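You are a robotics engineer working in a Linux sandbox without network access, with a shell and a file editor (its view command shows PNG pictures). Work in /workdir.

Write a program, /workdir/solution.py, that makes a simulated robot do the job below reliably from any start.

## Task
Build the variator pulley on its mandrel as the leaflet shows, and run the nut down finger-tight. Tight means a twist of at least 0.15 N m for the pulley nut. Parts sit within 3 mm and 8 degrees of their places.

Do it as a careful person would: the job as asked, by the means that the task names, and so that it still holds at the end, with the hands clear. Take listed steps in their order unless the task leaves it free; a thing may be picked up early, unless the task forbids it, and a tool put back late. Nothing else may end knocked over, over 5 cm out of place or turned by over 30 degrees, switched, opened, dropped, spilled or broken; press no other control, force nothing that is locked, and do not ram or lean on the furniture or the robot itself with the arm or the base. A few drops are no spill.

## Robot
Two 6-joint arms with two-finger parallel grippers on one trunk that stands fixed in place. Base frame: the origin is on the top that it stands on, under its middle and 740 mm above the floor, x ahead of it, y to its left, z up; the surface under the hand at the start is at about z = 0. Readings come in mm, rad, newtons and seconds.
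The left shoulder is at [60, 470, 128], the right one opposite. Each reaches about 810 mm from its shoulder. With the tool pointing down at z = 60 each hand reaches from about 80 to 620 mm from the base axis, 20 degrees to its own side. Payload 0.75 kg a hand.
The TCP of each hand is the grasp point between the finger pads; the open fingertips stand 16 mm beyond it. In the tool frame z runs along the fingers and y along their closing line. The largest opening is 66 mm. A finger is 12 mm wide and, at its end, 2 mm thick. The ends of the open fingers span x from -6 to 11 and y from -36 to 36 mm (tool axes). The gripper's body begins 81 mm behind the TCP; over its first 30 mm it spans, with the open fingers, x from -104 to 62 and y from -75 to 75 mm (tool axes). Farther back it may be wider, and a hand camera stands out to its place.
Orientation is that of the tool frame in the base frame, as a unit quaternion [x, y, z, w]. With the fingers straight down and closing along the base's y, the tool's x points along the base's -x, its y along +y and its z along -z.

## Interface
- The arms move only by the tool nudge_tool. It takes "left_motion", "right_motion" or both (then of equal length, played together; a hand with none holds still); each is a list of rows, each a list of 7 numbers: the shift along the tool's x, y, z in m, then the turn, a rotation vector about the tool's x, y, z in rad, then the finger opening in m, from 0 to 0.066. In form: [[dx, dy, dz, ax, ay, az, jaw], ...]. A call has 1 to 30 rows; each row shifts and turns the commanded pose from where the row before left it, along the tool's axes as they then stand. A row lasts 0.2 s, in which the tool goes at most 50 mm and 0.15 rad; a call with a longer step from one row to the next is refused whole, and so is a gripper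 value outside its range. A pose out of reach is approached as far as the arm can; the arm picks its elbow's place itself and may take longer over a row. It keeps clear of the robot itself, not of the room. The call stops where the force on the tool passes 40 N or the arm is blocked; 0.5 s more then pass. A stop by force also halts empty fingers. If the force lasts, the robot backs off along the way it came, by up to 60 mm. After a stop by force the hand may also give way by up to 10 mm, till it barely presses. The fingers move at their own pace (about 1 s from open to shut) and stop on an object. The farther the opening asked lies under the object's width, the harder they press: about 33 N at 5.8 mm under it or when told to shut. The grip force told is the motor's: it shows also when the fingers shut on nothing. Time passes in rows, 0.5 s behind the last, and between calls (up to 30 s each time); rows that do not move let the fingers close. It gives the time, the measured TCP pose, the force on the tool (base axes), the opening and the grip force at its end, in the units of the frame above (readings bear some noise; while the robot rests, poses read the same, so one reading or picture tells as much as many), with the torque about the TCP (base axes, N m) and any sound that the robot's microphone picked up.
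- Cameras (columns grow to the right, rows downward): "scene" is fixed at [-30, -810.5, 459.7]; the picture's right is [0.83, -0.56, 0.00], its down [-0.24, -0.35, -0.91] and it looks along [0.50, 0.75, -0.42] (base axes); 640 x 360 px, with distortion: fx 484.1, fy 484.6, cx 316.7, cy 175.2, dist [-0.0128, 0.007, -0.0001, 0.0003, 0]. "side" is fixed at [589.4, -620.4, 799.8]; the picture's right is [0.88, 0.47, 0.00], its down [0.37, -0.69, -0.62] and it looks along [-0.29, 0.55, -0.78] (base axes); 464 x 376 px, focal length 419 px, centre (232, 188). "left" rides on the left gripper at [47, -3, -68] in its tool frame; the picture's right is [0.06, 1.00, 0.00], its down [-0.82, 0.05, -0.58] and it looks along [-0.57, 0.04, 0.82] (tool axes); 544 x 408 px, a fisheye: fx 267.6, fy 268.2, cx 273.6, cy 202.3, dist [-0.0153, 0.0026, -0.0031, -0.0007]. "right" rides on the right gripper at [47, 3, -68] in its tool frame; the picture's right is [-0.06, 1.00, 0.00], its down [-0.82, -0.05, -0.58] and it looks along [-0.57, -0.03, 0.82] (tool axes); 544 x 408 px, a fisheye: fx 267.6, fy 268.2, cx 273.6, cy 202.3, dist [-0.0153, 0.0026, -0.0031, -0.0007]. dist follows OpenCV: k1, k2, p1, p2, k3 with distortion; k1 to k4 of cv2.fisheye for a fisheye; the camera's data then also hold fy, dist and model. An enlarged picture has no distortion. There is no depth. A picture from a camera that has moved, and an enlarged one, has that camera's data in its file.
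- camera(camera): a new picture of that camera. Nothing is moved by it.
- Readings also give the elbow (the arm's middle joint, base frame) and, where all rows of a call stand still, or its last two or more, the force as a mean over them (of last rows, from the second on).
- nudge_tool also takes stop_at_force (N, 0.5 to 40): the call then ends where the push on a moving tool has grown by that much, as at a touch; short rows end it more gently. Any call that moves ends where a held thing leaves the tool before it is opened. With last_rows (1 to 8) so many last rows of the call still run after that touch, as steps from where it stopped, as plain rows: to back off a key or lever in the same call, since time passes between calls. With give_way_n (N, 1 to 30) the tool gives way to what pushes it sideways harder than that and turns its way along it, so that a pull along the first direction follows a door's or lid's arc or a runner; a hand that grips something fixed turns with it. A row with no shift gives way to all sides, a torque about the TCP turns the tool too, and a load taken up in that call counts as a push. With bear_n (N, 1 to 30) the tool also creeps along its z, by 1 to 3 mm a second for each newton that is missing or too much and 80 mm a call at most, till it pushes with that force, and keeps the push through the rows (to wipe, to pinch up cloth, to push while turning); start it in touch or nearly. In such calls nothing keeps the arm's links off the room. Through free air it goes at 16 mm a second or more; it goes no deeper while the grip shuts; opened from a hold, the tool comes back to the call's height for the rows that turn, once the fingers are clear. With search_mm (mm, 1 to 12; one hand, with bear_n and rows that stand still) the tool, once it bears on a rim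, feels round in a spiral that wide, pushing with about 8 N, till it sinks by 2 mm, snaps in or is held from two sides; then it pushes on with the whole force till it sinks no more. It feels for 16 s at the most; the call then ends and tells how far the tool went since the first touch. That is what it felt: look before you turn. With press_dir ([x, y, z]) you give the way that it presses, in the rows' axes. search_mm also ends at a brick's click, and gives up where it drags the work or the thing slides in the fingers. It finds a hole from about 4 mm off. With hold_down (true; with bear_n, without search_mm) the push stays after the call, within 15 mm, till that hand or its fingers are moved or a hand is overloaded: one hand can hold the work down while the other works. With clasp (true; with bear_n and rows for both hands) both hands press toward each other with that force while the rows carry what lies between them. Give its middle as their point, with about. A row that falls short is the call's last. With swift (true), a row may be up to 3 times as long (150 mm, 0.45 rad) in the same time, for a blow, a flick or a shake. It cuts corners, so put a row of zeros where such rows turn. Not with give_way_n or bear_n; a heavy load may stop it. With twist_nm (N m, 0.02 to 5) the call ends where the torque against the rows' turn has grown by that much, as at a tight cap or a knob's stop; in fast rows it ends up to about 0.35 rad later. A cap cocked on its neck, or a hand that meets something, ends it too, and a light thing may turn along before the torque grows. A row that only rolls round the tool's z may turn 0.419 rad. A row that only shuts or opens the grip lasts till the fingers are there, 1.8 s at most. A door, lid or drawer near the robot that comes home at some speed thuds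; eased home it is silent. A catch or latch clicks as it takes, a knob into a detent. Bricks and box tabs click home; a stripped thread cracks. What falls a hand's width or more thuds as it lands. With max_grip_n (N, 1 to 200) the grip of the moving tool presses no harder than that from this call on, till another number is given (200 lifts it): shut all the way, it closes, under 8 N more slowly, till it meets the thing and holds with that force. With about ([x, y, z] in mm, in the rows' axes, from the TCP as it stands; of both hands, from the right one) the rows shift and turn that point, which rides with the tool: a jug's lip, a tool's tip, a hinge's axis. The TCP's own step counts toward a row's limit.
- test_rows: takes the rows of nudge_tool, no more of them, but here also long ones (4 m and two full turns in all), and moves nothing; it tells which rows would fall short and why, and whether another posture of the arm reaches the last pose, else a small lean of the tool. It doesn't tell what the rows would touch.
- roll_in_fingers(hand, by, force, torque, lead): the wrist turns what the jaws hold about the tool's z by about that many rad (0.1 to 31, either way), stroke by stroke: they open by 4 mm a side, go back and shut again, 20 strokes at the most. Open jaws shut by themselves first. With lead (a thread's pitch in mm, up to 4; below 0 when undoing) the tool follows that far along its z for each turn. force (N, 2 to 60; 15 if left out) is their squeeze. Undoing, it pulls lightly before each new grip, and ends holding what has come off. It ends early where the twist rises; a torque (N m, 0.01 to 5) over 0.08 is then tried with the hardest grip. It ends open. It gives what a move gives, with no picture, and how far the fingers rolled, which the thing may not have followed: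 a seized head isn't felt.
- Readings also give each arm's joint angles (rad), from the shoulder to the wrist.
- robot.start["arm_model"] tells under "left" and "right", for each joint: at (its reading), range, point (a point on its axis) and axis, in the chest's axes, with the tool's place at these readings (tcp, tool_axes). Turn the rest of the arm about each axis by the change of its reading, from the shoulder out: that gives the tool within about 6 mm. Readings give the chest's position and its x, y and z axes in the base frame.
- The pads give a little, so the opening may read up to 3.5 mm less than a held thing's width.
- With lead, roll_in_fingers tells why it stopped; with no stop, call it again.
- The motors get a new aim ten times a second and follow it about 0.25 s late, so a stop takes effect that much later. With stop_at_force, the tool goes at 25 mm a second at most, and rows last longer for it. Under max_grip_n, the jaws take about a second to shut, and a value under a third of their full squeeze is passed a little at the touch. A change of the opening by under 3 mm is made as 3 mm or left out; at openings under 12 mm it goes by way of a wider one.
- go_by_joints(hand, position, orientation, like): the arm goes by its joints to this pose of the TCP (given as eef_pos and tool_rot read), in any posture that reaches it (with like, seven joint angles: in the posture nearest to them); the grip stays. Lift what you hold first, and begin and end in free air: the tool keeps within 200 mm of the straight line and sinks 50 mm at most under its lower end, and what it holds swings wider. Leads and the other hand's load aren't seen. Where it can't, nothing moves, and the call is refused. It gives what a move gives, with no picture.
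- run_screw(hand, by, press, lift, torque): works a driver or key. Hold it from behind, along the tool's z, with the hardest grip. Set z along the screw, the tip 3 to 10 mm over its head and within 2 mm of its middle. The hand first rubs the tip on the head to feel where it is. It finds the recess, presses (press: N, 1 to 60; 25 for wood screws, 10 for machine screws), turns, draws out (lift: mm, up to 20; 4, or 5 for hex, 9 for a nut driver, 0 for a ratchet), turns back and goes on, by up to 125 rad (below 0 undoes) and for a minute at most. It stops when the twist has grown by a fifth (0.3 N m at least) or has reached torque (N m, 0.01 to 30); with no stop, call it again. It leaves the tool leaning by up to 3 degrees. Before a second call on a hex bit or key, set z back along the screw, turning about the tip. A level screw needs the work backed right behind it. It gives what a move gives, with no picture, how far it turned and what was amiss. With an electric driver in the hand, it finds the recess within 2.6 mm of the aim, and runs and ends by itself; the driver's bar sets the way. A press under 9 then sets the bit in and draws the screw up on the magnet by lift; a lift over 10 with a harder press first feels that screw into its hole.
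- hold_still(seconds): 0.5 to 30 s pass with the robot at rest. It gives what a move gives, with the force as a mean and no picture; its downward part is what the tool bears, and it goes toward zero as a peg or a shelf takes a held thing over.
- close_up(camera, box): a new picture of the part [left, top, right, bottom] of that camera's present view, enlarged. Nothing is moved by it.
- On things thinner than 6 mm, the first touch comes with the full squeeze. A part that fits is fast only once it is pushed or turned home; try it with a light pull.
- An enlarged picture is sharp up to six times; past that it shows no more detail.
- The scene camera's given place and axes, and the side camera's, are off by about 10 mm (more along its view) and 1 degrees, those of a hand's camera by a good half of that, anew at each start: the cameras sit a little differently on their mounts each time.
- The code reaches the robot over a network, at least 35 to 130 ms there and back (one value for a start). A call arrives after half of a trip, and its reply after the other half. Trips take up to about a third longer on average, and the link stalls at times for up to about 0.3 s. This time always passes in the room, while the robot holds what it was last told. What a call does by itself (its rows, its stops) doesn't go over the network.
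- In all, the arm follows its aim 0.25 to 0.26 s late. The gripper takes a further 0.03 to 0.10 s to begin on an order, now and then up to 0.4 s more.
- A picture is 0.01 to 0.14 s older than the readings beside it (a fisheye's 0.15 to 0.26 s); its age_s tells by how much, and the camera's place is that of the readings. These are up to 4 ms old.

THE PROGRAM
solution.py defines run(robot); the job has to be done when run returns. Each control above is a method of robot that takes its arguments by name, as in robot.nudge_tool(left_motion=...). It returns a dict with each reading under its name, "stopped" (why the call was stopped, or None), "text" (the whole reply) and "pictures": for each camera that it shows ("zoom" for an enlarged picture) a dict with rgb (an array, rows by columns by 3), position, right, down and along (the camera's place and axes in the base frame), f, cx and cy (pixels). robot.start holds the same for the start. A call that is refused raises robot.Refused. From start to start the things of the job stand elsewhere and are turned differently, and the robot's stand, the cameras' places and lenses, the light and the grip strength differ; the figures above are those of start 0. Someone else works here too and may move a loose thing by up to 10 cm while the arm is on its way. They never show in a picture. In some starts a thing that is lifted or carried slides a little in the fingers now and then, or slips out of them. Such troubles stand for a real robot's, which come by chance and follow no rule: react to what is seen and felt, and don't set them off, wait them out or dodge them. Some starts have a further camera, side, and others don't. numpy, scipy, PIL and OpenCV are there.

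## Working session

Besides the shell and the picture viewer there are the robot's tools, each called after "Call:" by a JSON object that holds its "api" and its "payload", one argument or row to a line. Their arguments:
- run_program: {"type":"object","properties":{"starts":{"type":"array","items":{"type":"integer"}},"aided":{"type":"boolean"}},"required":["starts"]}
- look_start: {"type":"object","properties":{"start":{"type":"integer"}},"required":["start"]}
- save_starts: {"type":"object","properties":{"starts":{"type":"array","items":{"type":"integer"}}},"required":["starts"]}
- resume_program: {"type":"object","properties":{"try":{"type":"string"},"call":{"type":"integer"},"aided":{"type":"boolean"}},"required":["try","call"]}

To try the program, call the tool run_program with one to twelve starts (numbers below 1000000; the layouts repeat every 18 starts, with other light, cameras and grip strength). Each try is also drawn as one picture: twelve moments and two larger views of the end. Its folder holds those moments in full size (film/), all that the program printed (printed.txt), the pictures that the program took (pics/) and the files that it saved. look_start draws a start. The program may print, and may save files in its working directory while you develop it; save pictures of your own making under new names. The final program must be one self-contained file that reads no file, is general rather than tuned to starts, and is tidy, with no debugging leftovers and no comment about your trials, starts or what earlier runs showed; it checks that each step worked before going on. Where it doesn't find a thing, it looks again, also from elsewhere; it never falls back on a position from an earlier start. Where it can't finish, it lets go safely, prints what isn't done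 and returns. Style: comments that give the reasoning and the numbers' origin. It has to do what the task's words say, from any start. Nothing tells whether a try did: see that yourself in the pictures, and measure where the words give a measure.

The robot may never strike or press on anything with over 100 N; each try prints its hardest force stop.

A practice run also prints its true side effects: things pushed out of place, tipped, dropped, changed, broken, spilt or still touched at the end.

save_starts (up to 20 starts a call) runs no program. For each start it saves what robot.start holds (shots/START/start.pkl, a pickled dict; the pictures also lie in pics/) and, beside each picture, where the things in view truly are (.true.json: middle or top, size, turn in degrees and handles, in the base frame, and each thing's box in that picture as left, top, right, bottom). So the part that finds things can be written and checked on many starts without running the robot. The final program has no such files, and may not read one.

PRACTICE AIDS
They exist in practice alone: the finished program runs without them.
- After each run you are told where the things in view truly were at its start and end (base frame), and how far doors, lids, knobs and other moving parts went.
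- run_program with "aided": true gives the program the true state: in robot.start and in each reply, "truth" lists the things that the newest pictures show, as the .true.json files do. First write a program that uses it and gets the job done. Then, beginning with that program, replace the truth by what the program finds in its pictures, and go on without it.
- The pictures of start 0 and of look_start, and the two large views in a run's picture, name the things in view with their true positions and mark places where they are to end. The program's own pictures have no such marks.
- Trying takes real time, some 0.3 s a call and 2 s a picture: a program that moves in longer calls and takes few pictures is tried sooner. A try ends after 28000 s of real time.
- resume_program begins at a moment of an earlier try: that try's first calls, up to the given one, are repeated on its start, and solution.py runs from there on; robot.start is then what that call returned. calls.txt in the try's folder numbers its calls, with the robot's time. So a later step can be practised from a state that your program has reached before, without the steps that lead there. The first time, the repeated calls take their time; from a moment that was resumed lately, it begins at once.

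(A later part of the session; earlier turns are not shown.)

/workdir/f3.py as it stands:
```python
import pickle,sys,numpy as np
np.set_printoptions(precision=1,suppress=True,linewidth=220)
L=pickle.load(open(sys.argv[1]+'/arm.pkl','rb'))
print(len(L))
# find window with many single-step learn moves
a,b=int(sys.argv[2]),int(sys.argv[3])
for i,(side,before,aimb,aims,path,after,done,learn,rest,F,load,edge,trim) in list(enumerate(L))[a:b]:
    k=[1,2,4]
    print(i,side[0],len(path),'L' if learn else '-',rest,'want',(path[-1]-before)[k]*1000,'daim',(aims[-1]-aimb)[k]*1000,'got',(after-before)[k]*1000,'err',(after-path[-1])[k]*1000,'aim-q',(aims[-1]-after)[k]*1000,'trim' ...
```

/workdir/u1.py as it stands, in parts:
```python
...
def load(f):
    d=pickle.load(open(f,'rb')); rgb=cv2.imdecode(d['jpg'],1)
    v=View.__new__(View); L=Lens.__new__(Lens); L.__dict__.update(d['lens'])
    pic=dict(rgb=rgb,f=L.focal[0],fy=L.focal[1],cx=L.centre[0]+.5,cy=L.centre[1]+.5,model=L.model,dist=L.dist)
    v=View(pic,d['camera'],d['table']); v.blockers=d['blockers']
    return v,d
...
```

```bash
cd /workdir && python f3.py runs/057_start3008 300 405 | cut -c1-215 | sed 's/want.*got/got/' | awk '$3>1 || $4=="L"' | awk 'NR%2==0 || $3>5' | head -60; cat > f4.py <<'E'
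import pickle,glob,numpy as np
for f in sorted(glob.glob('runs/05[5-7]*/arm.pkl')):
    L=pickle.load(open(f,'rb')); T=np.array([l[-1] for l in L]); m=np.abs(T).max(axis=1)
    i=np.flatnonzero(m>0.0299)
    print(f.split('/')[1],len(L),'>15: %d  >22: %d sat: %d'%((m>.015).sum(),(m>.022).sum(),len(i)),i[:1],(np.abs(T).max(axis=0)*1000).round())
E
python f4.py
```

```text
301 r 9 - 0 got [-241.   414.9 -273.9] err [  3.2 -11.4   7.9] aim-q [-30.3 -10.7  -2.5] trim [  7.5 -22.1  10.3] q [0.49, 1.16] [7.2, 16.2, 2.1]
303 r 2 L 1 got [ 12.   24.5 -36.4] err [ 2.5 -5.4  1.2] aim-q [-4.1 -6.3 -2.6] trim [  4.3 -11.8   3.6] q [0.59, 1.37] [1.3, 2.8, 4.2]
305 r 1 L 1 got [ 5.8  1.9 -4.6] err [ 0.1 -0.1  0.8] aim-q [-2.5 -9.4 -1.4] trim [ 3.5 -9.4  4.4] q [0.6, 1.39] [-0.5, 1.9, 4.4]
310 r 19 L 2 got [-953.7  459.6  822.1] err [-3.4 -4.4 -1.5] aim-q [-12.4  -3.2   3.6] trim [ 1.1 -7.6  1.2] q [-0.39, 1.81] [7.3, 0.5, 4.3]
311 l 16 L 2 got [ 862.2 -383.7 -477.9] err [ 1.3 -1.5 -2.4] aim-q [-11.1  -5.   -6.5] trim [-4.1  7.5 -3.9] q [0.48, 1.44] [-5.5, 9.7, -1.2]
312 l 2 L 1 got [ 12.1  43.6 -49.3] err [-3.2  2.7  0.9] aim-q [-7.3  5.7 -8.4] trim [-4.9  8.4 -2.5] q [0.49, 1.48] [-0.1, -0.4, 4.0]
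314 l 1 L 1 got [  6.3   7.1 -13.5] err [-3.3  4.5 -2.3] aim-q [-3.4  0.4 -5.3] trim [-1.   4.9 -2.6] q [0.51, 1.5] [0.2, -1.9, 3.8]
319 l 4 L 2 got [  39.7 -310.5  244.7] err [ 4.9 -2.   0.1] aim-q [-13.3  -3.1  -4.8] trim [-2.4  8.9 -5.7] q [0.51, 1.12] [-6.9, 9.9, -3.1]
321 l 2 L 1 got [ -0.   64.2 -64.8] err [-0.2  4.9 -2.3] aim-q [-12.    7.   -9.7] trim [-6.1 11.9 -7. ] q [0.55, 1.12] [0.5, -1.3, 4.2]
323 l 1 L 1 got [  2.3  14.8 -14.3] err [-0.1  2.6  0.1] aim-q [-11.5   8.5 -13.2] trim [-5.6 11.1 -8.1] q [0.55, 1.15] [-1.9, 2.0, 2.7]
330 l 3 L 1 got [-16.5 -87.9 100.2] err [ 0.8 -2.5 -2.5] aim-q [-40.8  -0.5  -6.6] trim [ -4.7  11.  -10.1] q [0.55, 1.1] [0.8, -1.7, -4.9]
331 l 15 L 2 got [-929.1  720.8  240.1] err [-0.2  2.6 -1.6] aim-q [-21.7   9.9  -6. ] trim [-5.1 12.5 -8.6] q [-0.38, 1.82] [6.3, -0.5, 3.5]
332 r 11 L 2 got [ 544.2  131.1 -940.7] err [1.8 0.9 1.4] aim-q [-3.1 -5.8 -4.4] trim [ 3.1 -5.   2. ] q [0.16, 1.94] [1.6, 1.5, 3.4]
334 r 1 L 1 got [ 19.7  14.3 -26.7] err [ 1.2  3.7 -2.7] aim-q [-2.3 -9.4  0.9] trim [ 3.3 -5.7  3.2] q [0.21, 1.98] [-2.3, -2.0, 2.4]
338 r 3 L 1 got [-54.7 -40.4 100. ] err [ 2.1 -3.1  5.9] aim-q [-25.9 -17.2  -4.6] trim [ 1.8 -6.3  0.3] q [0.18, 1.95] [-0.4, 0.0, -7.4]
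340 r 13 L 2 got [  684.9 -1338.    642.4] err [-16.1  36.  -23.3] aim-q [  9.9 -54.4  21. ] trim [ 0.6 -4.4 -3.3] q [0.84, 0.59] [-5.2, -7.9, -2.1]
341 r 1 L 1 got [-73. 127. -50.] err [ -7.2  11.1 -10.3] aim-q [-21.2 -37.1  16. ] trim [ 10.2 -26.   10.7] q [0.77, 0.72] [8.3, 15.1, 2.2]
343 r 1 L 1 got [  0.7   9.2 -12.1] err [  7.1 -12.2   9.7] aim-q [-34.1 -17.8   1.8] trim [ 11.6 -30.   16.5] q [0.78, 0.75] [13.4, 19.8, 2.6]
349 r 18 L 2 got [-1141.6  1060.9   356. ] err [  8.6 -25.2   8.7] aim-q [-16.9   0.1   2.9] trim [  8.5 -25.2  10.6] q [-0.38, 1.79] [7.3, 0.9, 4.8]
350 l 9 L 2 got [   4.7  725.4 -834.1] err [-4.8  2.7  2.5] aim-q [ -2.5   8.3 -15.2] trim [-5.  10.9 -7.6] q [-0.38, 2.55] [2.5, -0.1, 4.2]
351 l 2 L 1 got [ 43.8  38.8 -91. ] err [-5.1  0.5  4.3] aim-q [  0.7   8.8 -18.4] trim [-2.1  9.3 -9.2] q [-0.33, 2.59] [1.1, 0.3, 4.1]
353 l 1 L 1 got [ 18.2   3.9 -24.2] err [ 0.  -2.2  0.7] aim-q [ -0.2   9.9 -17.8] trim [  2.1   7.7 -12. ] q [-0.28, 2.61] [1.0, 0.6, 3.8]
357 l 3 L 1 got [-93.3 -51.6 144.5] err [ 2.6  0.1 -2.7] aim-q [-14.6  -4.7  -8.9] trim [  1.4   9.4 -12.6] q [-0.35, 2.57] [1.0, 0.8, -7.0]
358 l 16 L 2 got [ 1064.7 -1768.6   683.8] err [ 11.8 -12.7   3.2] aim-q [-18.4   8.1 -13.2] trim [ -0.2   9.4 -11. ] q [0.71, 0.81] [-10.0, 13.7, -4.3]
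359 l 3 L 1 got [-116.9  199.4  -81.7] err [ 2.6 -2.1  0.5] aim-q [-46.   19.  -18.4] trim [ -7.2  17.  -12.9] q [0.6, 1.01] [10.8, -14.8, 2.8]
361 l 1 L 1 got [  2.3  16.1 -18. ] err [-0.2  3.7 -5.1] aim-q [-14.8  17.4 -16. ] trim [ -8.8  21.1 -16.1] q [0.6, 1.04] [1.0, -0.7, 3.4]
365 l 19 L 2 got [ 133.3 -234.7  236.1] err [ 13. -21.   9.] aim-q [-29.4  27.2 -21.2] trim [ -9.9  20.2 -13.2] q [0.73, 0.74] [-6.1, 5.9, -1.9]
367 l 1 L 1 got [ -8.3  28.3 -30.1] err [-7.   4.6 -7.2] aim-q [-48.4  25.4 -19.5] trim [-17.6  30.  -21.8] q [0.71, 0.83] [10.6, -13.4, 2.5]
370 l 30 - 0 got [ 12.7 -18.8  10.9] err [  3.8 -15.6  16.7] aim-q [-50.7  32.4 -39.2] trim [ -8.8  16.8 -17.4] q [0.73, 0.83] [7.5, -8.6, 4.7]
372 l 39 - 0 got [-25.7  42.4  -8.7] err [  1.2 -10.5  -2.2] aim-q [-47.8  27.3 -19.5] trim [ -8.8  16.8 -17.4] q [0.72, 0.73] [0.0, 0.4, -3.5]
374 l 2 L 1 got [ -6.4  66.6 -50.7] err [ 2.8 -1.  -7.6] aim-q [-51.4  31.  -20.8] trim [-10.9  30.  -23.5] q [0.72, 0.79] [13.5, -17.1, 2.3]
376 l 1 L 1 got [ -0.5  25.1 -18.1] err [-1.  11.4 -8.7] aim-q [-17.4  18.6 -15.3] trim [-11.9  30.  -19. ] q [0.71, 0.85] [2.0, -1.9, 3.6]
378 l 30 - 0 got [  9. -13.   1.] err [-2.8 -4.5  6.4] aim-q [-46.6  27.7 -25.1] trim [-11.3  23.2 -13.7] q [0.72, 0.85] [10.4, -13.1, 1.5]
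379 l 2 - 0 got [  23.3 -151.7  129.2] err [ 10.7 -22.1  12.2] aim-q [-28.6  31.3 -24.9] trim [-11.3  23.2 -13.7] q [0.74, 0.7] [-10.4, 14.3, -5.4]
380 l 39 - 0 got [-21.3  23.1  -8.7] err [  0.2 -18.6  11.4] aim-q [-49.4  41.8 -29.7] trim [-11.3  23.2 -13.7] q [0.72, 0.72] [-4.4, 5.2, -4.7]
381 l 1 L 2 got [ -1.7  15.7 -12.6] err [  1.5 -23.3  16.2] aim-q [-50.7  46.5 -35. ] trim [-11.3  23.2 -13.7] q [0.72, 0.74] [10.4, -13.3, 4.1]
383 l 1 L 1 got [ -4.3  19.4 -15. ] err [-3.4 -8.2  4.7] aim-q [-45.9  38.  -29.6] trim [-11.5  29.8 -19.8] q [0.71, 0.82] [5.4, -5.8, -0.5]
385 l 1 L 1 got [ -7.5  16.7 -15.1] err [ 0.  -3.8 -1.7] aim-q [-51.4  33.8 -25.7] trim [-13.6  30.  -22.4] q [0.71, 0.84] [14.0, -16.0, 1.7]
388 l 30 - 0 got [ 10.6 -15.8   6.9] err [-2.4 -5.   5.7] aim-q [-49.2  35.  -32. ] trim [-13.6  30.  -21.3] q [0.72, 0.85] [7.8, -9.1, 0.4]
389 l 2 - 0 got [  31.  -166.8  134.2] err [ 18.4 -37.9  18. ] aim-q [-38.5  53.9 -38.3] trim [-13.6  30.  -21.3] q [0.75, 0.68] [-10.8, 14.2, -4.8]
390 l 39 - 0 got [-25.5  43.  -22.3] err [  4.3 -15.7   3.2] aim-q [-55.7  45.7 -28.9] trim [-13.6  30.  -21.3] q [0.72, 0.72] [13.2, -18.4, 4.4]
391 l 1 L 2 got [ -3.5  25.9 -22.8] err [  4.3 -13.6   0.7] aim-q [-55.7  43.6 -27.1] trim [-13.6  30.  -21.3] q [0.72, 0.75] [12.6, -17.5, 3.7]
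393 l 1 L 1 got [ -1.4  14.  -17.4] err [  2.3 -23.8   6.8] aim-q [-57.9  53.8 -40.6] trim [-17.8  30.  -28.8] q [0.71, 0.8] [11.3, -15.8, 4.4]
395 l 1 L 1 got [-3.9  8.8 -7.3] err [ -1.  -16.8   0.2] aim-q [-57.6  46.8 -35.2] trim [-20.8  30.  -30. ] q [0.71, 0.82] [14.1, -16.9, 3.4]
397 l 1 L 1 got [5.7 3.5 7.1] err [ 3.4 -8.9  4. ] aim-q [-28.6  38.9 -29.4] trim [-18.8  30.  -26.3] q [0.71, 0.83] [-3.9, 5.4, 0.2]
399 l 1 L 1 got [-2.6  0.6 -1.6] err [ -1.5 -11.8  -1.9] aim-q [-57.8  41.8 -32.6] trim [-21.5  30.  -29. ] q [0.71, 0.83] [10.6, -12.9, 1.1]
401 l 1 L 1 got [ 9.3  5.  -0.7] err [  6.8 -19.6   4.3] aim-q [-31.9  49.6 -34.5] trim [-18.6  30.  -25.2] q [0.72, 0.8] [2.7, -3.6, 2.7]
403 l 1 L 1 got [3.3 0.7 2.1] err [-2.4 -8.2 -3.6] aim-q [-23.4  38.2 -20.4] trim [-19.3  30.  -24.9] q [0.71, 0.83] [-0.7, 1.2, 1.5]
055_start2018 528 >15: 132  >22: 108 sat: 88 [402] [10. 30. 30. 14. 30. 12.]
055_start2019 529 >15: 84  >22: 49 sat: 10 [420] [14. 19. 30. 10. 22. 17.]
055_start2021 451 >15: 22  >22: 0 sat: 0 [] [ 6. 14. 18. 14. 15. 16.]
055_start2022 148 >15: 3  >22: 0 sat: 0 [] [10. 12. 19.  6. 12. 11.]
055_start2024 480 >15: 8  >22: 1 sat: 0 [] [15.  8. 13.  7. 11. 23.]
055_start2025 555 >15: 96  >22: 61 sat: 18 [487] [ 9. 21. 30. 18. 24. 15.]
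056_start3009 516 >15: 77  >22: 30 sat: 16 [404] [ 9. 23. 30. 14. 18. 21.]
056_start3017 509 >15: 25  >22: 0 sat: 0 [] [ 9. 11. 19.  8. 15. 10.]
057_start3006 497 >15: 32  >22: 0 sat: 0 [] [10. 12. 21.  9. 21. 18.]
057_start3007 584 >15: 28  >22: 1 sat: 0 [] [11. 12. 22. 20. 17. 16.]
057_start3008 605 >15: 208  >22: 183 sat: 165 [342] [10. 30. 30. 13. 30. 12.]
057_start3010 439 >15: 26  >22: 0 sat: 0 [] [16. 13. 19.  9. 19. 18.]
057_start3011 477 >15: 27  >22: 0 sat: 0 [] [ 7.  9. 18.  8. 21.  9.]
057_start3013 555 >15: 7  >22: 2 sat: 0 [] [ 8.  9. 16. 17. 12. 24.]
057_start3014 488 >15: 0  >22: 0 sat: 0 [] [ 8.  8. 14.  6. 13. 12.]
057_start3015 584 >15: 100  >22: 14 sat: 0 [] [ 9. 13. 26. 16. 22. 25.]
057_start3019 490 >15: 15  >22: 0 sat: 0 [] [10. 16. 20. 11. 18. 12.]
057_start3020 547 >15: 33  >22: 16 sat: 0 [] [ 7. 11. 29. 10. 15. 10.]
057_start3021 535 >15: 91  >22: 7 sat: 0 [] [ 8. 18. 29. 10. 16. 10.]
057_start3023 470 >15: 15  >22: 0 sat: 0 [] [12. 15. 21.  9. 12. 20.]
```

```bash
cd /workdir && ls && wc -l src/* && cat src/e_arm.py
```

```text
a1.py
a2.py
arm.pkl
c1.py
c5.py
dev.py
e.py
e1.py
e10.py
e2.py
e3.py
e4.py
e5.py
e6.py
e7.py
e8.py
e9.py
ed.py
f1.py
f2.py
f3.py
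f4.py
final.py
g1.py
guide_holds.json
h1.py
h2.py
h3.py
h4.py
h5.py
h6.py
h7.py
h7_0.pkl
h7_1.pkl
h8.py
head.txt
l1.py
m2.py
m3.py
m4.py
m5.py
m6.py
mk.sh
mock.py
mont.py
old
out.txt
p1.py
p2.py
p3.py
p4.py
pics
room.pkl
runs
s1.py
s2.py
s3.py
s4.py
s5.py
shots
show.sh
sl.py
solution.py
src
start0
states
t.py
t1.py
t2.py
t3.py
t4.py
t5.py
t6.py
t7.py
t8.py
t9.py
tr.py
u1.py
u2.py
u3.py
u4.py
u5.py
u6.py
u7.py
v
v1.py
v2.py
v3.py
v4.py
v5.py
x1.py
x10.py
x2.py
x3.py
x4.py
x5.py
x6.py
x7.py
x8.py
x9.py
y1.py
z1.py
z2.py
   215 src/a_geom.py
   235 src/b_view.py
   283 src/c_parts.py
    88 src/d_kin.py
    93 src/e_arm.py
   127 src/f_room.py
   269 src/g_hand.py
    63 src/h_calibrate.py
   129 src/i_chart.py
   204 src/j_lookout.py
   147 src/k_stack.py
   179 src/l_plan.py
    99 src/m_nut.py
   347 src/n_job.py
  2478 total


# --------------------------------------------------------------------------
# Driving an arm whose joints stick. A joint comes to rest at the edge of a
# friction band behind its aim, so the aim is put that far ahead of it.
# --------------------------------------------------------------------------

BAND_MIDDLE = np.array([0, -20.5, -7, 0, -2, 0]) / 1000     # rad, as the joints show it in slow ramps
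BAND_HALF = np.array([2.8, 14.5, 7, 1.5, 3, 2.5]) / 1000
BAND_REACH = 500    # mm out to the wrist at which the shoulder has that band; it grows with the weight's lever
STANDS_STILL = np.array([0.4, 0.4, 1, 1.5, 0.8, 2]) / 1000  # smaller steps are not worth asking for
ROW_SHIFT, ROW_TURN = 45.0, 0.147                          # just inside the limits of one row
FULL_OPENING = 66.0


class Arm:
    def __init__(self, robot, side):
        self.robot, self.side, self.chain = robot, side, Chain(robot.start, side)
        self.trim = np.zeros(6)         # what the friction model has been missing lately
        self.edge = np.array([1.0, -1, 1, 1, 1, 1])
        self.take(robot.start)
        self.opening = FULL_OPENING
        self.resynchronise()

    def read(self, name):
        return self.reply[f'{self.side}_{name}']

    def take(self, reply):
        self.reply = reply
        self.stated = pose(self.read('eef_pos'), Rotation.from_quat(self.read('tool_rot')).as_matrix())
        # The angles read to about 0.4 mrad and the position to 0.1 mm; together they are finer.
        angles = np.array(self.read('joint angles'))[MOVING] * self.chain.signs
        tool, jacobian = self.chain.jacobian(angles)
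        lever = jacobian[:3] / 0.1
        self.angles = angles + np.linalg.solve(lever.T @ lever + np.eye(6) / 0.0004 ** 2,
                                               lever.T @ (self.stated[:3, 3] - tool[:3, 3]) / 0.1)

    @property
    def q(self):
        return self.angles + self.chain.offsets

    @property
    def tool(self):
        return self.chain.forward(self.q)

    def resynchronise(self):
        """Rows are steps from a commanded pose that is never told, so command a known one."""
        self.command, self.aim = self.stated, self.angles
        with contextlib.suppress(self.robot.Refused):
            self.take(self.robot.go_by_joints(hand=self.side, position=self.read('eef_pos'),
                                              orientation=self.read('tool_rot'), like=self.read('joint angles')))

    def send(self, aims, **options):
        """Command these joint angles one after another. Tells whether the arm was left to do so."""
        rows = []
        for aim in aims:
            step = difference(self.chain.forward(aim), self.command)
            count = max(1, math.ceil(norm(step[:3]) / ROW_SHIFT), math.ceil(norm(step[3:]) / ROW_TURN))
            for between in np.linspace(self.aim, aim, count + 1)[1:]:
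                command = self.chain.forward(between)
                row, self.command = inv(self.command) @ command, command
                rows.append(np.r_[row[:3, 3] / 1000, rotvec(row), self.opening / 1000].tolist())
            self.aim = aim
        for first in range(0, len(rows), 30):
            self.take(self.robot.nudge_tool(**{f'{self.side}_motion': rows[first:first + 30]}, **options))
            if self.reply['stopped']:
                self.command, self.aim = self.stated, self.angles
                return False
            if any('out of reach' in key for key in self.reply):
                say('  REACH', self.aim, [(key, value) for key, value in self.reply.items() if 'out of reach' in key])  # DBG
                self.resynchronise()
                return False
        return True

    def follow(self, path, rest=0, learn=True, start=None, **options):
        """Take the true joint angles along a path, then stand still for so many rows."""
        aims, aim, anchor = [], self.aim, self.q if start is None else start
        asked = np.zeros(6, bool)
        for q in path:
            moves = np.abs(q - anchor) > STANDS_STILL
            self.edge = np.where(moves, np.sign(q - anchor), self.edge)
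            anchor, asked = np.where(moves, q, anchor), asked | moves
            lead = BAND_MIDDLE + self.edge * BAND_HALF
            lead[SHOULDER] *= norm((self.chain.links(q)[1][WRIST] - self.chain.shoulder)[:2]) / BAND_REACH
            aim = np.where(moves, q - self.chain.offsets + lead + self.trim, aim)
            aim[BASE] = np.clip(aim[BASE], *self.chain.limits[BASE])
            aims.append(aim)
        before, aim_before = self.angles, self.aim  # DBG
        done = self.send(aims + [aim] * rest, **options)
        ARMLOG.append((self.side, before, aim_before, np.array(aims), np.array(path) - self.chain.offsets, self.angles, done, learn, rest, self.read('contact_force'), getattr(self, 'load', None) and self.load.kind.name, self.edge, self.trim))  # DBG
        if done and learn:
            self.trim = np.clip(self.trim + 0.6 * asked * (anchor - self.q), -0.03, 0.03)
        return done
```

```bash
cd /workdir && cat src/n_job.py
```

```text
# --------------------------------------------------------------------------
# The job.
# --------------------------------------------------------------------------

ATTEMPTS = 24       # at one seat; setting a part down on the way, and looking for it, count as one each
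MISSES = 2          # with one grip, before the part is set down to be taken anew
STROKES = 36        # at the nut, which needs about a dozen


class GivenUp(Exception):
    """Nothing is left to try."""


class Job:
    def __init__(self, robot):
        self.hands = [Hand(robot, 'left'), Hand(robot, 'right')]
        self.room = Room([hand.chain for hand in self.hands])
        for hand, other in zip(self.hands, self.hands[::-1]):
            hand.room, hand.other = self.room, other
        self.lookout, self.stack = Lookout(self.hands, self.room), None
        self.lost = None            # the kind of a part that went missing, and where
        self.misses = 0             # how often the part in the hand has failed to go in
        self.turns_left = 3         # of the whole pulley, back to how the leaflet draws it
        self.scrapes_left = 3       # at parts that are out of reach

    def run(self):
        self.lookout.survey()
        self.stack = Stack(self.room)
        say('survey', self.hands[0].reply['t'], [(p.kind.name, p.middle) for p in self.room.parts], self.room.mandrel.pose[:3, 3], [h.chain.offsets / DEG for h in self.hands])  # DBG
        pickle.dump(dict(ground=cv2.imencode('.png', np.uint16(self.room.ground * 10))[1], things=[(p.kind.name, p.pose) for p in self.room.things()], offsets=[h.chain.offsets for h in self.hands]), open('room.pkl', 'wb'))  # DBG
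        runner, attempts = NutRunner(self.hands, self.stack), collections.Counter()
        while runner.stage:
            seat = next(iter(self.stack.empty_seats()), None)
            attempts[seat] += 1
            if attempts[seat] > (ATTEMPTS if seat else STROKES):
                raise GivenUp(f'the {seat.kind.name} could not be built in' if seat
                              else 'the nut could not be tightened')
            try:
                if seat:
                    self.advance(seat)
                else:
                    runner.stage()
            except Setback as setback:
                print(f'{(seat.kind if seat else NUT).name}: {setback}')
                say('SETBACK', setback)  # DBG
                self.recover()
        print(f'The pulley is built, and the nut is down and tight with about {runner.twist:.2f} N m.')
        say('DONE', round(runner.twist, 2), round(runner.gap, 2))  # DBG

    def advance(self, seat):
        """Do the next thing that a seat needs."""
        hand = next((hand for hand in self.hands if hand.load), None)
        if hand:
            self.deliver(hand, seat)
        elif self.lost or not self.room.loose(seat.kind):
            self.search(*self.lost or [seat.kind])
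        elif seat.kind is WASHER and abs(self.stack.askew) > MOST_ASKEW and self.turns_left:
            self.turns_left -= 1
            self.turn_back()
        elif part := self.stranded():
            self.scrapes_left -= 1
            self.draw_in(part)
        else:
            self.deliver(self.take(self.choose(seat)), seat)

    def recover(self):
        """Take note of a part that has left the fingers, and lift the hands clear."""
        for hand in self.hands:
            if not hand.parked:
                hand.resynchronise()
                if hand.load and hand.set_fingers(0) < 1:
                    self.abandon(hand)
                with contextlib.suppress(Setback):
                    hand.move(raised(hand.tool, np.clip(170 - hand.tool[2, 3], 10, 50)))

    def withdraw(self):
        """Put down what is still held, and take the hands away from the work."""
        for hand in sorted(self.hands, key=lambda hand: not hand.load):
            for attempt in range(6):
                try:
                    if hand.load and attempt < 3:
                        self.set_down(hand, self.plan(hand.load).any_stop(hand))
                    elif hand.load:
                        corners = apply(hand.hold, hand.load.kind.corners)
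                        rise = self.room.heights(hand.load).overlap(hand.tool[None], corners, TIGHT)[0]
                        self.let_down(hand, raised(hand.tool, rise))
                    hand.park()
                    break
                except (Setback, hand.robot.Refused):
                    self.recover()

    def lose(self, part, place):
        self.room.parts.remove(part)
        self.lost = part.kind, place

    def abandon(self, hand):
        """Open the hand, and count its part as missing."""
        self.lose(hand.load, hand.tool[:3, 3])
        hand.set_fingers(max(hand.load.kind.widths[hand.grip], hand.read('grip_width')) + 2 * SNUG)
        hand.load = None

    def search(self, kind, near=None):
        """Look for a missing part: first round the place where it was last, then everywhere."""
        self.lost = None
        say('search', kind.name, near)  # DBG
        if near is not None:
            if self.stack.distance(near) < 70:
                self.search_stack(kind)
            self.lookout.search_round(kind, near)
        for y in (220, 140, 320):
            if kind in self.lookout.missing() and not self.room.loose(kind):
                self.lookout.sweep(self.lookout.chart_table(y))
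                self.search_stack(kind)
        if kind in self.lookout.missing() and not self.room.loose(kind):
            raise GivenUp(f'no {kind.name} was found')

    def search_stack(self, kind):
        """A part that is lost over the pulley may have fallen into a seat, or lie on top."""
        stack, sides = self.stack, []
        for slant in (10, 35):
            if kind in self.lookout.missing():
                with contextlib.suppress(Setback):
                    view = stack.look(self.lookout.visit(stack.middle, 190, slant, sides))
                    sides.append(unit(stack.middle - view.eye))
                    if not stack.adopt(view, kind):
                        self.lookout.find_on(view, kind, stack.perches(kind))

    def plan(self, part):
        seat = self.stack.empty_seats(part.kind)[0]
        return Plan(self.hands, self.room, part, self.stack.frame @ seat.pose, seat.entry)

    def hemmed_in(self, seat):
        """A part beside the mandrel that is easier to move away now than to reach once this seat is filled."""
        for part in self.room.parts if seat.kind is FACE else ():
            if part.kind is not FACE and not part.seat and self.stack.distance(part.middle) < CROWDED:
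                self.room.parts.append(Part(seat.kind, self.stack.frame @ seat.pose))
                later = self.plan(part).first_grip(True).cost
                self.room.parts.pop()
                if self.plan(part).first_grip(True).cost < later - 2 * STOP_COST:
                    return [part]
        return []

    def choose(self, seat):
        """The part to fetch for a seat, and how: straight if one can be, else by way of the table."""
        parts = self.room.loose(seat.kind)
        in_the_way = [part for part in parts if self.stack.distance(part.middle) < 56]
        plans = [self.plan(part) for part in in_the_way or self.hemmed_in(seat) or parts]
        picks = [plan.first_grip(False) for plan in plans]
        if min(pick.cost for pick in picks) > STOP_COST:
            for plan in plans[1:]:
                plan.stops = plans[0].stops     # they differ only in the little room that each part takes
            picks += [plan.first_grip(True) for plan in plans]
        if min(pick.cost for pick in picks) > 3 * STOP_COST:
            picks += [plan.first_grip(True, skew) for plan in plans for skew in SKEWS]
        pick = min(picks, key=lambda pick: pick.cost)
        say('choose', pick.plan.kind.name, round(pick.cost, 1), pick.hand.side, pick.grip, 'skew', rotvec(pick.skew.turn) / DEG, pick.plan.part.middle, max(h.reply['t'] for h in self.hands))  # DBG
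        return pick

    def stranded(self):
        """A part that no grip reaches, if there is one and the plate lies on top to be borrowed."""
        if self.scrapes_left and self.room.built(PLATE) and not self.room.built(GUIDE):
            return next((part for part in self.room.parts if not part.seat and self.plan(part).is_stranded()), None)
        return None

    def draw_in(self, part):
        """Take the ramp plate off the mandrel again, and scrape a part in with its rim. The plate goes back next."""
        hand = min(self.hands, key=lambda hand: norm(hand.chain.shoulder - part.middle))
        plan, plate = self.plan(part), self.room.built(PLATE)[0]
        tool, _ = plan.scraping(hand, inv(PLATE.grips[SCRAPER_GRIPS[0]]))
        plate.seat = None
        self.take(self.plan(plate).grip_as(hand, SCRAPER_GRIPS))
        hand.travel(raised(tool, 2 * HOVER))
        hand.inspect_load()
        tool, way = plan.scraping(hand, hand.hold)
        self.lose(part, part.middle + 0.7 * way[-1])
        hand.move(raised(tool, HOVER))
        hand.creep(tool, 1.5)
        # At the end the rim backs off by 10 mm, so that it doesn't topple the part as it rises.
        hand.slide(tool, [*way, *way[:-6:-1]])
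        hand.rise(2 * HOVER)

    def take(self, pick):
        cost, plan, hand, placement, grip, skew = pick
        if cost == np.inf:
            self.lose(plan.part, plan.part.middle)      # it may not lie as it seemed to
            raise Setback('no grip on it is within reach')
        part, kind, width = plan.part, plan.kind, plan.kind.widths[grip]
        approach = kind.grips[grip] @ skew.turn
        tool = placement @ approach
        roomy = plan.heights.hand_overlap(tool[None], width + skew.wider + kind.spare, TIGHT, skew.leeway)[0] <= SLACK
        hand.opening = width + skew.wider + (kind.spare if roomy else SNUG)
        hand.failures.append(tool)      # until it has worked
        hand.travel(raised(tool, HOVER + kind.radius))
        view = hand.look(part.middle, kind.radius + 14)
        near = [thing for thing in self.room.things(part) if norm(thing.middle - part.middle) < thing.kind.radius + 70]
        fit = best_fits(view, kind, [turned(Z * a * DEG, part.middle) @ placement for a in (0, -8, 8)],
                        [12, 12, 3, 3, 3, 8], 12, triangles_of(near))[0]
        part.pose = kind.equivalent(fit.pose, placement)
        shift, turn = kind.mismatch(part.pose, placement)
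        say('  hover', round(fit.match, 2), round(fit.support), difference(part.pose, placement) / [1, 1, 1, DEG, DEG, DEG])  # DBG
        keep('hover', view, [(kind.shape, fit.pose)])  # DBG
        say('  colour', round(view.coloured(kind, fit.pose, triangles_of(near)), 2))  # DBG
        if fit.match < 0.55 or shift > 8 or turn > 12 or not shows_colour(view, kind, fit.pose, triangles_of(near)):
            self.lose(part, apply(placement, kind.middle))
            raise Setback('it is not as it was')
        hand.close_on(part.pose @ approach, width, skew.wider)
        hand.load, hand.hold, hand.grip, self.misses = part, inv(hand.tool) @ part.pose, grip, 0
        hand.hold[1, 3] = inv(approach)[1, 3]       # the fingers centre it between them
        try:
            hand.move(raised(hand.tool, 30))
        except Setback:     # it has slipped out, or the fingers have caught what it lies on
            self.abandon(hand)
            raise
        if not skew.wider or hand.read('grip_width') < width:
            hand.hold = skew.turn @ hand.hold       # and as a rule they turn it square, once it hangs free
        else:
            self.misses = MISSES
        hand.failures.pop()
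        hand.inspect_load(either_way=kind is GUIDE)
        return hand

    def deliver(self, hand, seat):
        """Take the held part to its seat, or to the table if it needs another grip or its turn hasn't come."""
        goal, final = self.plan(hand.load).destination(hand, self.misses >= MISSES or hand.load.kind is not seat.kind)
        say('deliver', hand.side, final, goal[:3, 3], 'lean %.0f' % (angle_between((goal @ inv(hand.hold))[:3, 2], -Z) / DEG))  # DBG
        hand.failures.append(goal @ inv(hand.hold))
        self.misses += 1
        if final:
            self.build_in(hand, seat, inv(self.stack.frame) @ goal)
        else:
            part = hand.load
            self.set_down(hand, goal)
            if self.misses > 1 and not self.lost:       # it would not go in, so it may not lie as it seemed to
                self.lose(part, part.middle)
        hand.failures.pop()

    def let_go(self, hand, placement, rise):
        part, hand.load = hand.load, None
        part.pose = placement
        hand.set_fingers(hand.read('grip_width') + SNUG + 2.5)      # the pads give 1.5 mm of that
        hand.rise(rise)

    def set_down(self, hand, goal):
        hand.travel(raised(goal @ inv(hand.hold), HOVER))
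        if hand.inspect_load():
            tool = goal @ inv(hand.hold)
            hand.creep(raised(tool, 3), 1.5)
            if hand.sink(tool, 4.5) > 4:
                raise Setback('something is in the way')
            self.let_go(hand, goal, HOVER)
        else:
            self.let_down(hand, goal @ inv(hand.hold))

    def let_down(self, hand, tool):
        """However a part lies in the fingers, it is safe to let go of once it touches."""
        hand.sink(tool, 15)
        self.abandon(hand)
        hand.rise(2 * HOVER)

    def look_past_load(self, hand, hover, height):
        """Find the stack from as near a pose as the held part allows."""
        tip = apply(self.stack.frame, hexagon(9, TIP_Z))
        back, aside = unit(np.cross(Z, hover[:3, 1])), unit(hover[:3, 1] * (1, 1, 0))
        shifts = [back * b + aside * a for b in (0, -12, 12, -24, 24) for a in (0, -40, 40, -70, 70, -100, 100)]
        tools = pose(np.array(shifts)) @ hover
        free = hand.chain.allows(np.array([hand.chain.reaching(tool) for tool in tools]), 2)
        heights = self.room.heights(hand.load)
        free &= heights.hand_overlap(tools, hand.read('grip_width'), 2 * ROOMY) <= 0
        free &= heights.overlap(tools, apply(hand.hold, hand.load.kind.corners), 2 * ROOMY) <= 0
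        cost = [norm(shift) - 150 * hand.would_see(hand.chain.forward(hand.chain.reaching(tool)), tip) + 300 * (not ok)
                for shift, tool, ok in zip(shifts, tools, free)]
        hand.travel(tools[np.argmin(cost)])
        self.stack.locate(self.stack.look(hand), height, apply(hand.tool @ hand.hold, hand.load.kind.shape.triangles))

    def build_in(self, hand, seat, placement):
        """Lower the held part into its seat, where it is to lie like that in the stack's frame."""
        part, stack = hand.load, self.stack
        foot = apply(placement, part.kind.corners)[:, 2].min()
        clear = TIP_Z + 16 - foot

        def seated():
            return stack.frame @ placement @ inv(hand.hold)

        self.look_past_load(hand, raised(seated(), clear), foot + seat.entry)
        hand.move(raised(seated(), clear))
        if not hand.inspect_load():
            raise Setback('it cannot be made out in the fingers')
        tool = seated()
        hand.creep(raised(tool, seat.entry + 2), 0.5)
        left = hand.sink(tool, 3)
        for size in (2, 3, 4):      # a part that stands on an edge is rubbed about till it finds its opening
            if left > 2.2:
                # A guide is only moved toward its rib, which stops it over the notch;
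                # sideways it would drag the plate round.
                outward = (stack.frame @ placement)[:3, 0]
                hand.rub(tool, [size * math.sin(a) * -outward if part.kind is GUIDE else polar(size, a)
                                for a in np.arange(1, 9) * 45 * DEG] + [np.zeros(3)])
                left = hand.sink(tool, 3)
        if left > 2.2:
            hand.move(raised(tool, clear))
            raise Setback(f'it stuck {left:.0f} mm above its seat')
        self.let_go(hand, stack.frame @ placement, max(TIP_Z + 30 - hand.tool[2, 3], 30))
        stack.put(part, seat, placement)
        self.verify(hand, part)

    def turn_back(self):
        """The pulley spins freely, and each part that goes in nudges it round. Turn it back by the plate's hub."""
        stack, plate = self.stack, self.room.built(PLATE)[0]
        _, _, hand, placement, grip, _ = Plan(self.hands, self.room, plate, plate.pose, 0).first_grip(False)
        on_hub = inv(stack.frame) @ placement @ PLATE.grips[grip]
        hand.opening = PLATE.widths[grip] + PLATE.spare
        hand.travel(raised(stack.frame @ on_hub, 2 * HOVER))
        stack.locate(stack.look(hand), WASHER_Z)
        say('turn back', round(stack.askew / DEG, 1))  # DBG
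        with hand.gripping(stack.frame @ on_hub, PLATE.widths[grip]):
            hand.move(turned(-Z * stack.askew, stack.middle) @ hand.tool)
        hand.rise(2 * HOVER)
        stack.locate(stack.look(hand), WASHER_Z)
        say('turned back', round(stack.askew / DEG, 1))  # DBG

    def verify(self, hand, part):
        """See that a part is in its seat: from where the hand is, and if that isn't clear, from two other sides."""
        sides = []
        for attempt in range(3):
            with contextlib.suppress(Setback):
                if attempt:
                    hand = self.lookout.visit(part.middle, 170, 25, sides)
                sides.append(unit(part.middle - hand.camera[:3, 3]))
                if self.stack.confirms(self.stack.look(hand), part):
                    return
        self.lose(part, part.middle)
        raise Setback('it is not in its seat')


def run(robot):
    job = Job(robot)
    try:
        job.run()
    except (GivenUp, Setback, robot.Refused) as reason:
        left = collections.Counter(seat.kind.name for seat in (job.stack.empty_seats() if job.stack else SEATS))
        print(f'Not done: {reason}. Still to do:', *(f'{n} x {name},' for name, n in left.items()),
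              'tightening the nut.')
        say('NOT DONE', reason)  # DBG
    job.withdraw()
    pickle.dump(ARMLOG, open('arm.pkl', 'wb'))  # DBG
```

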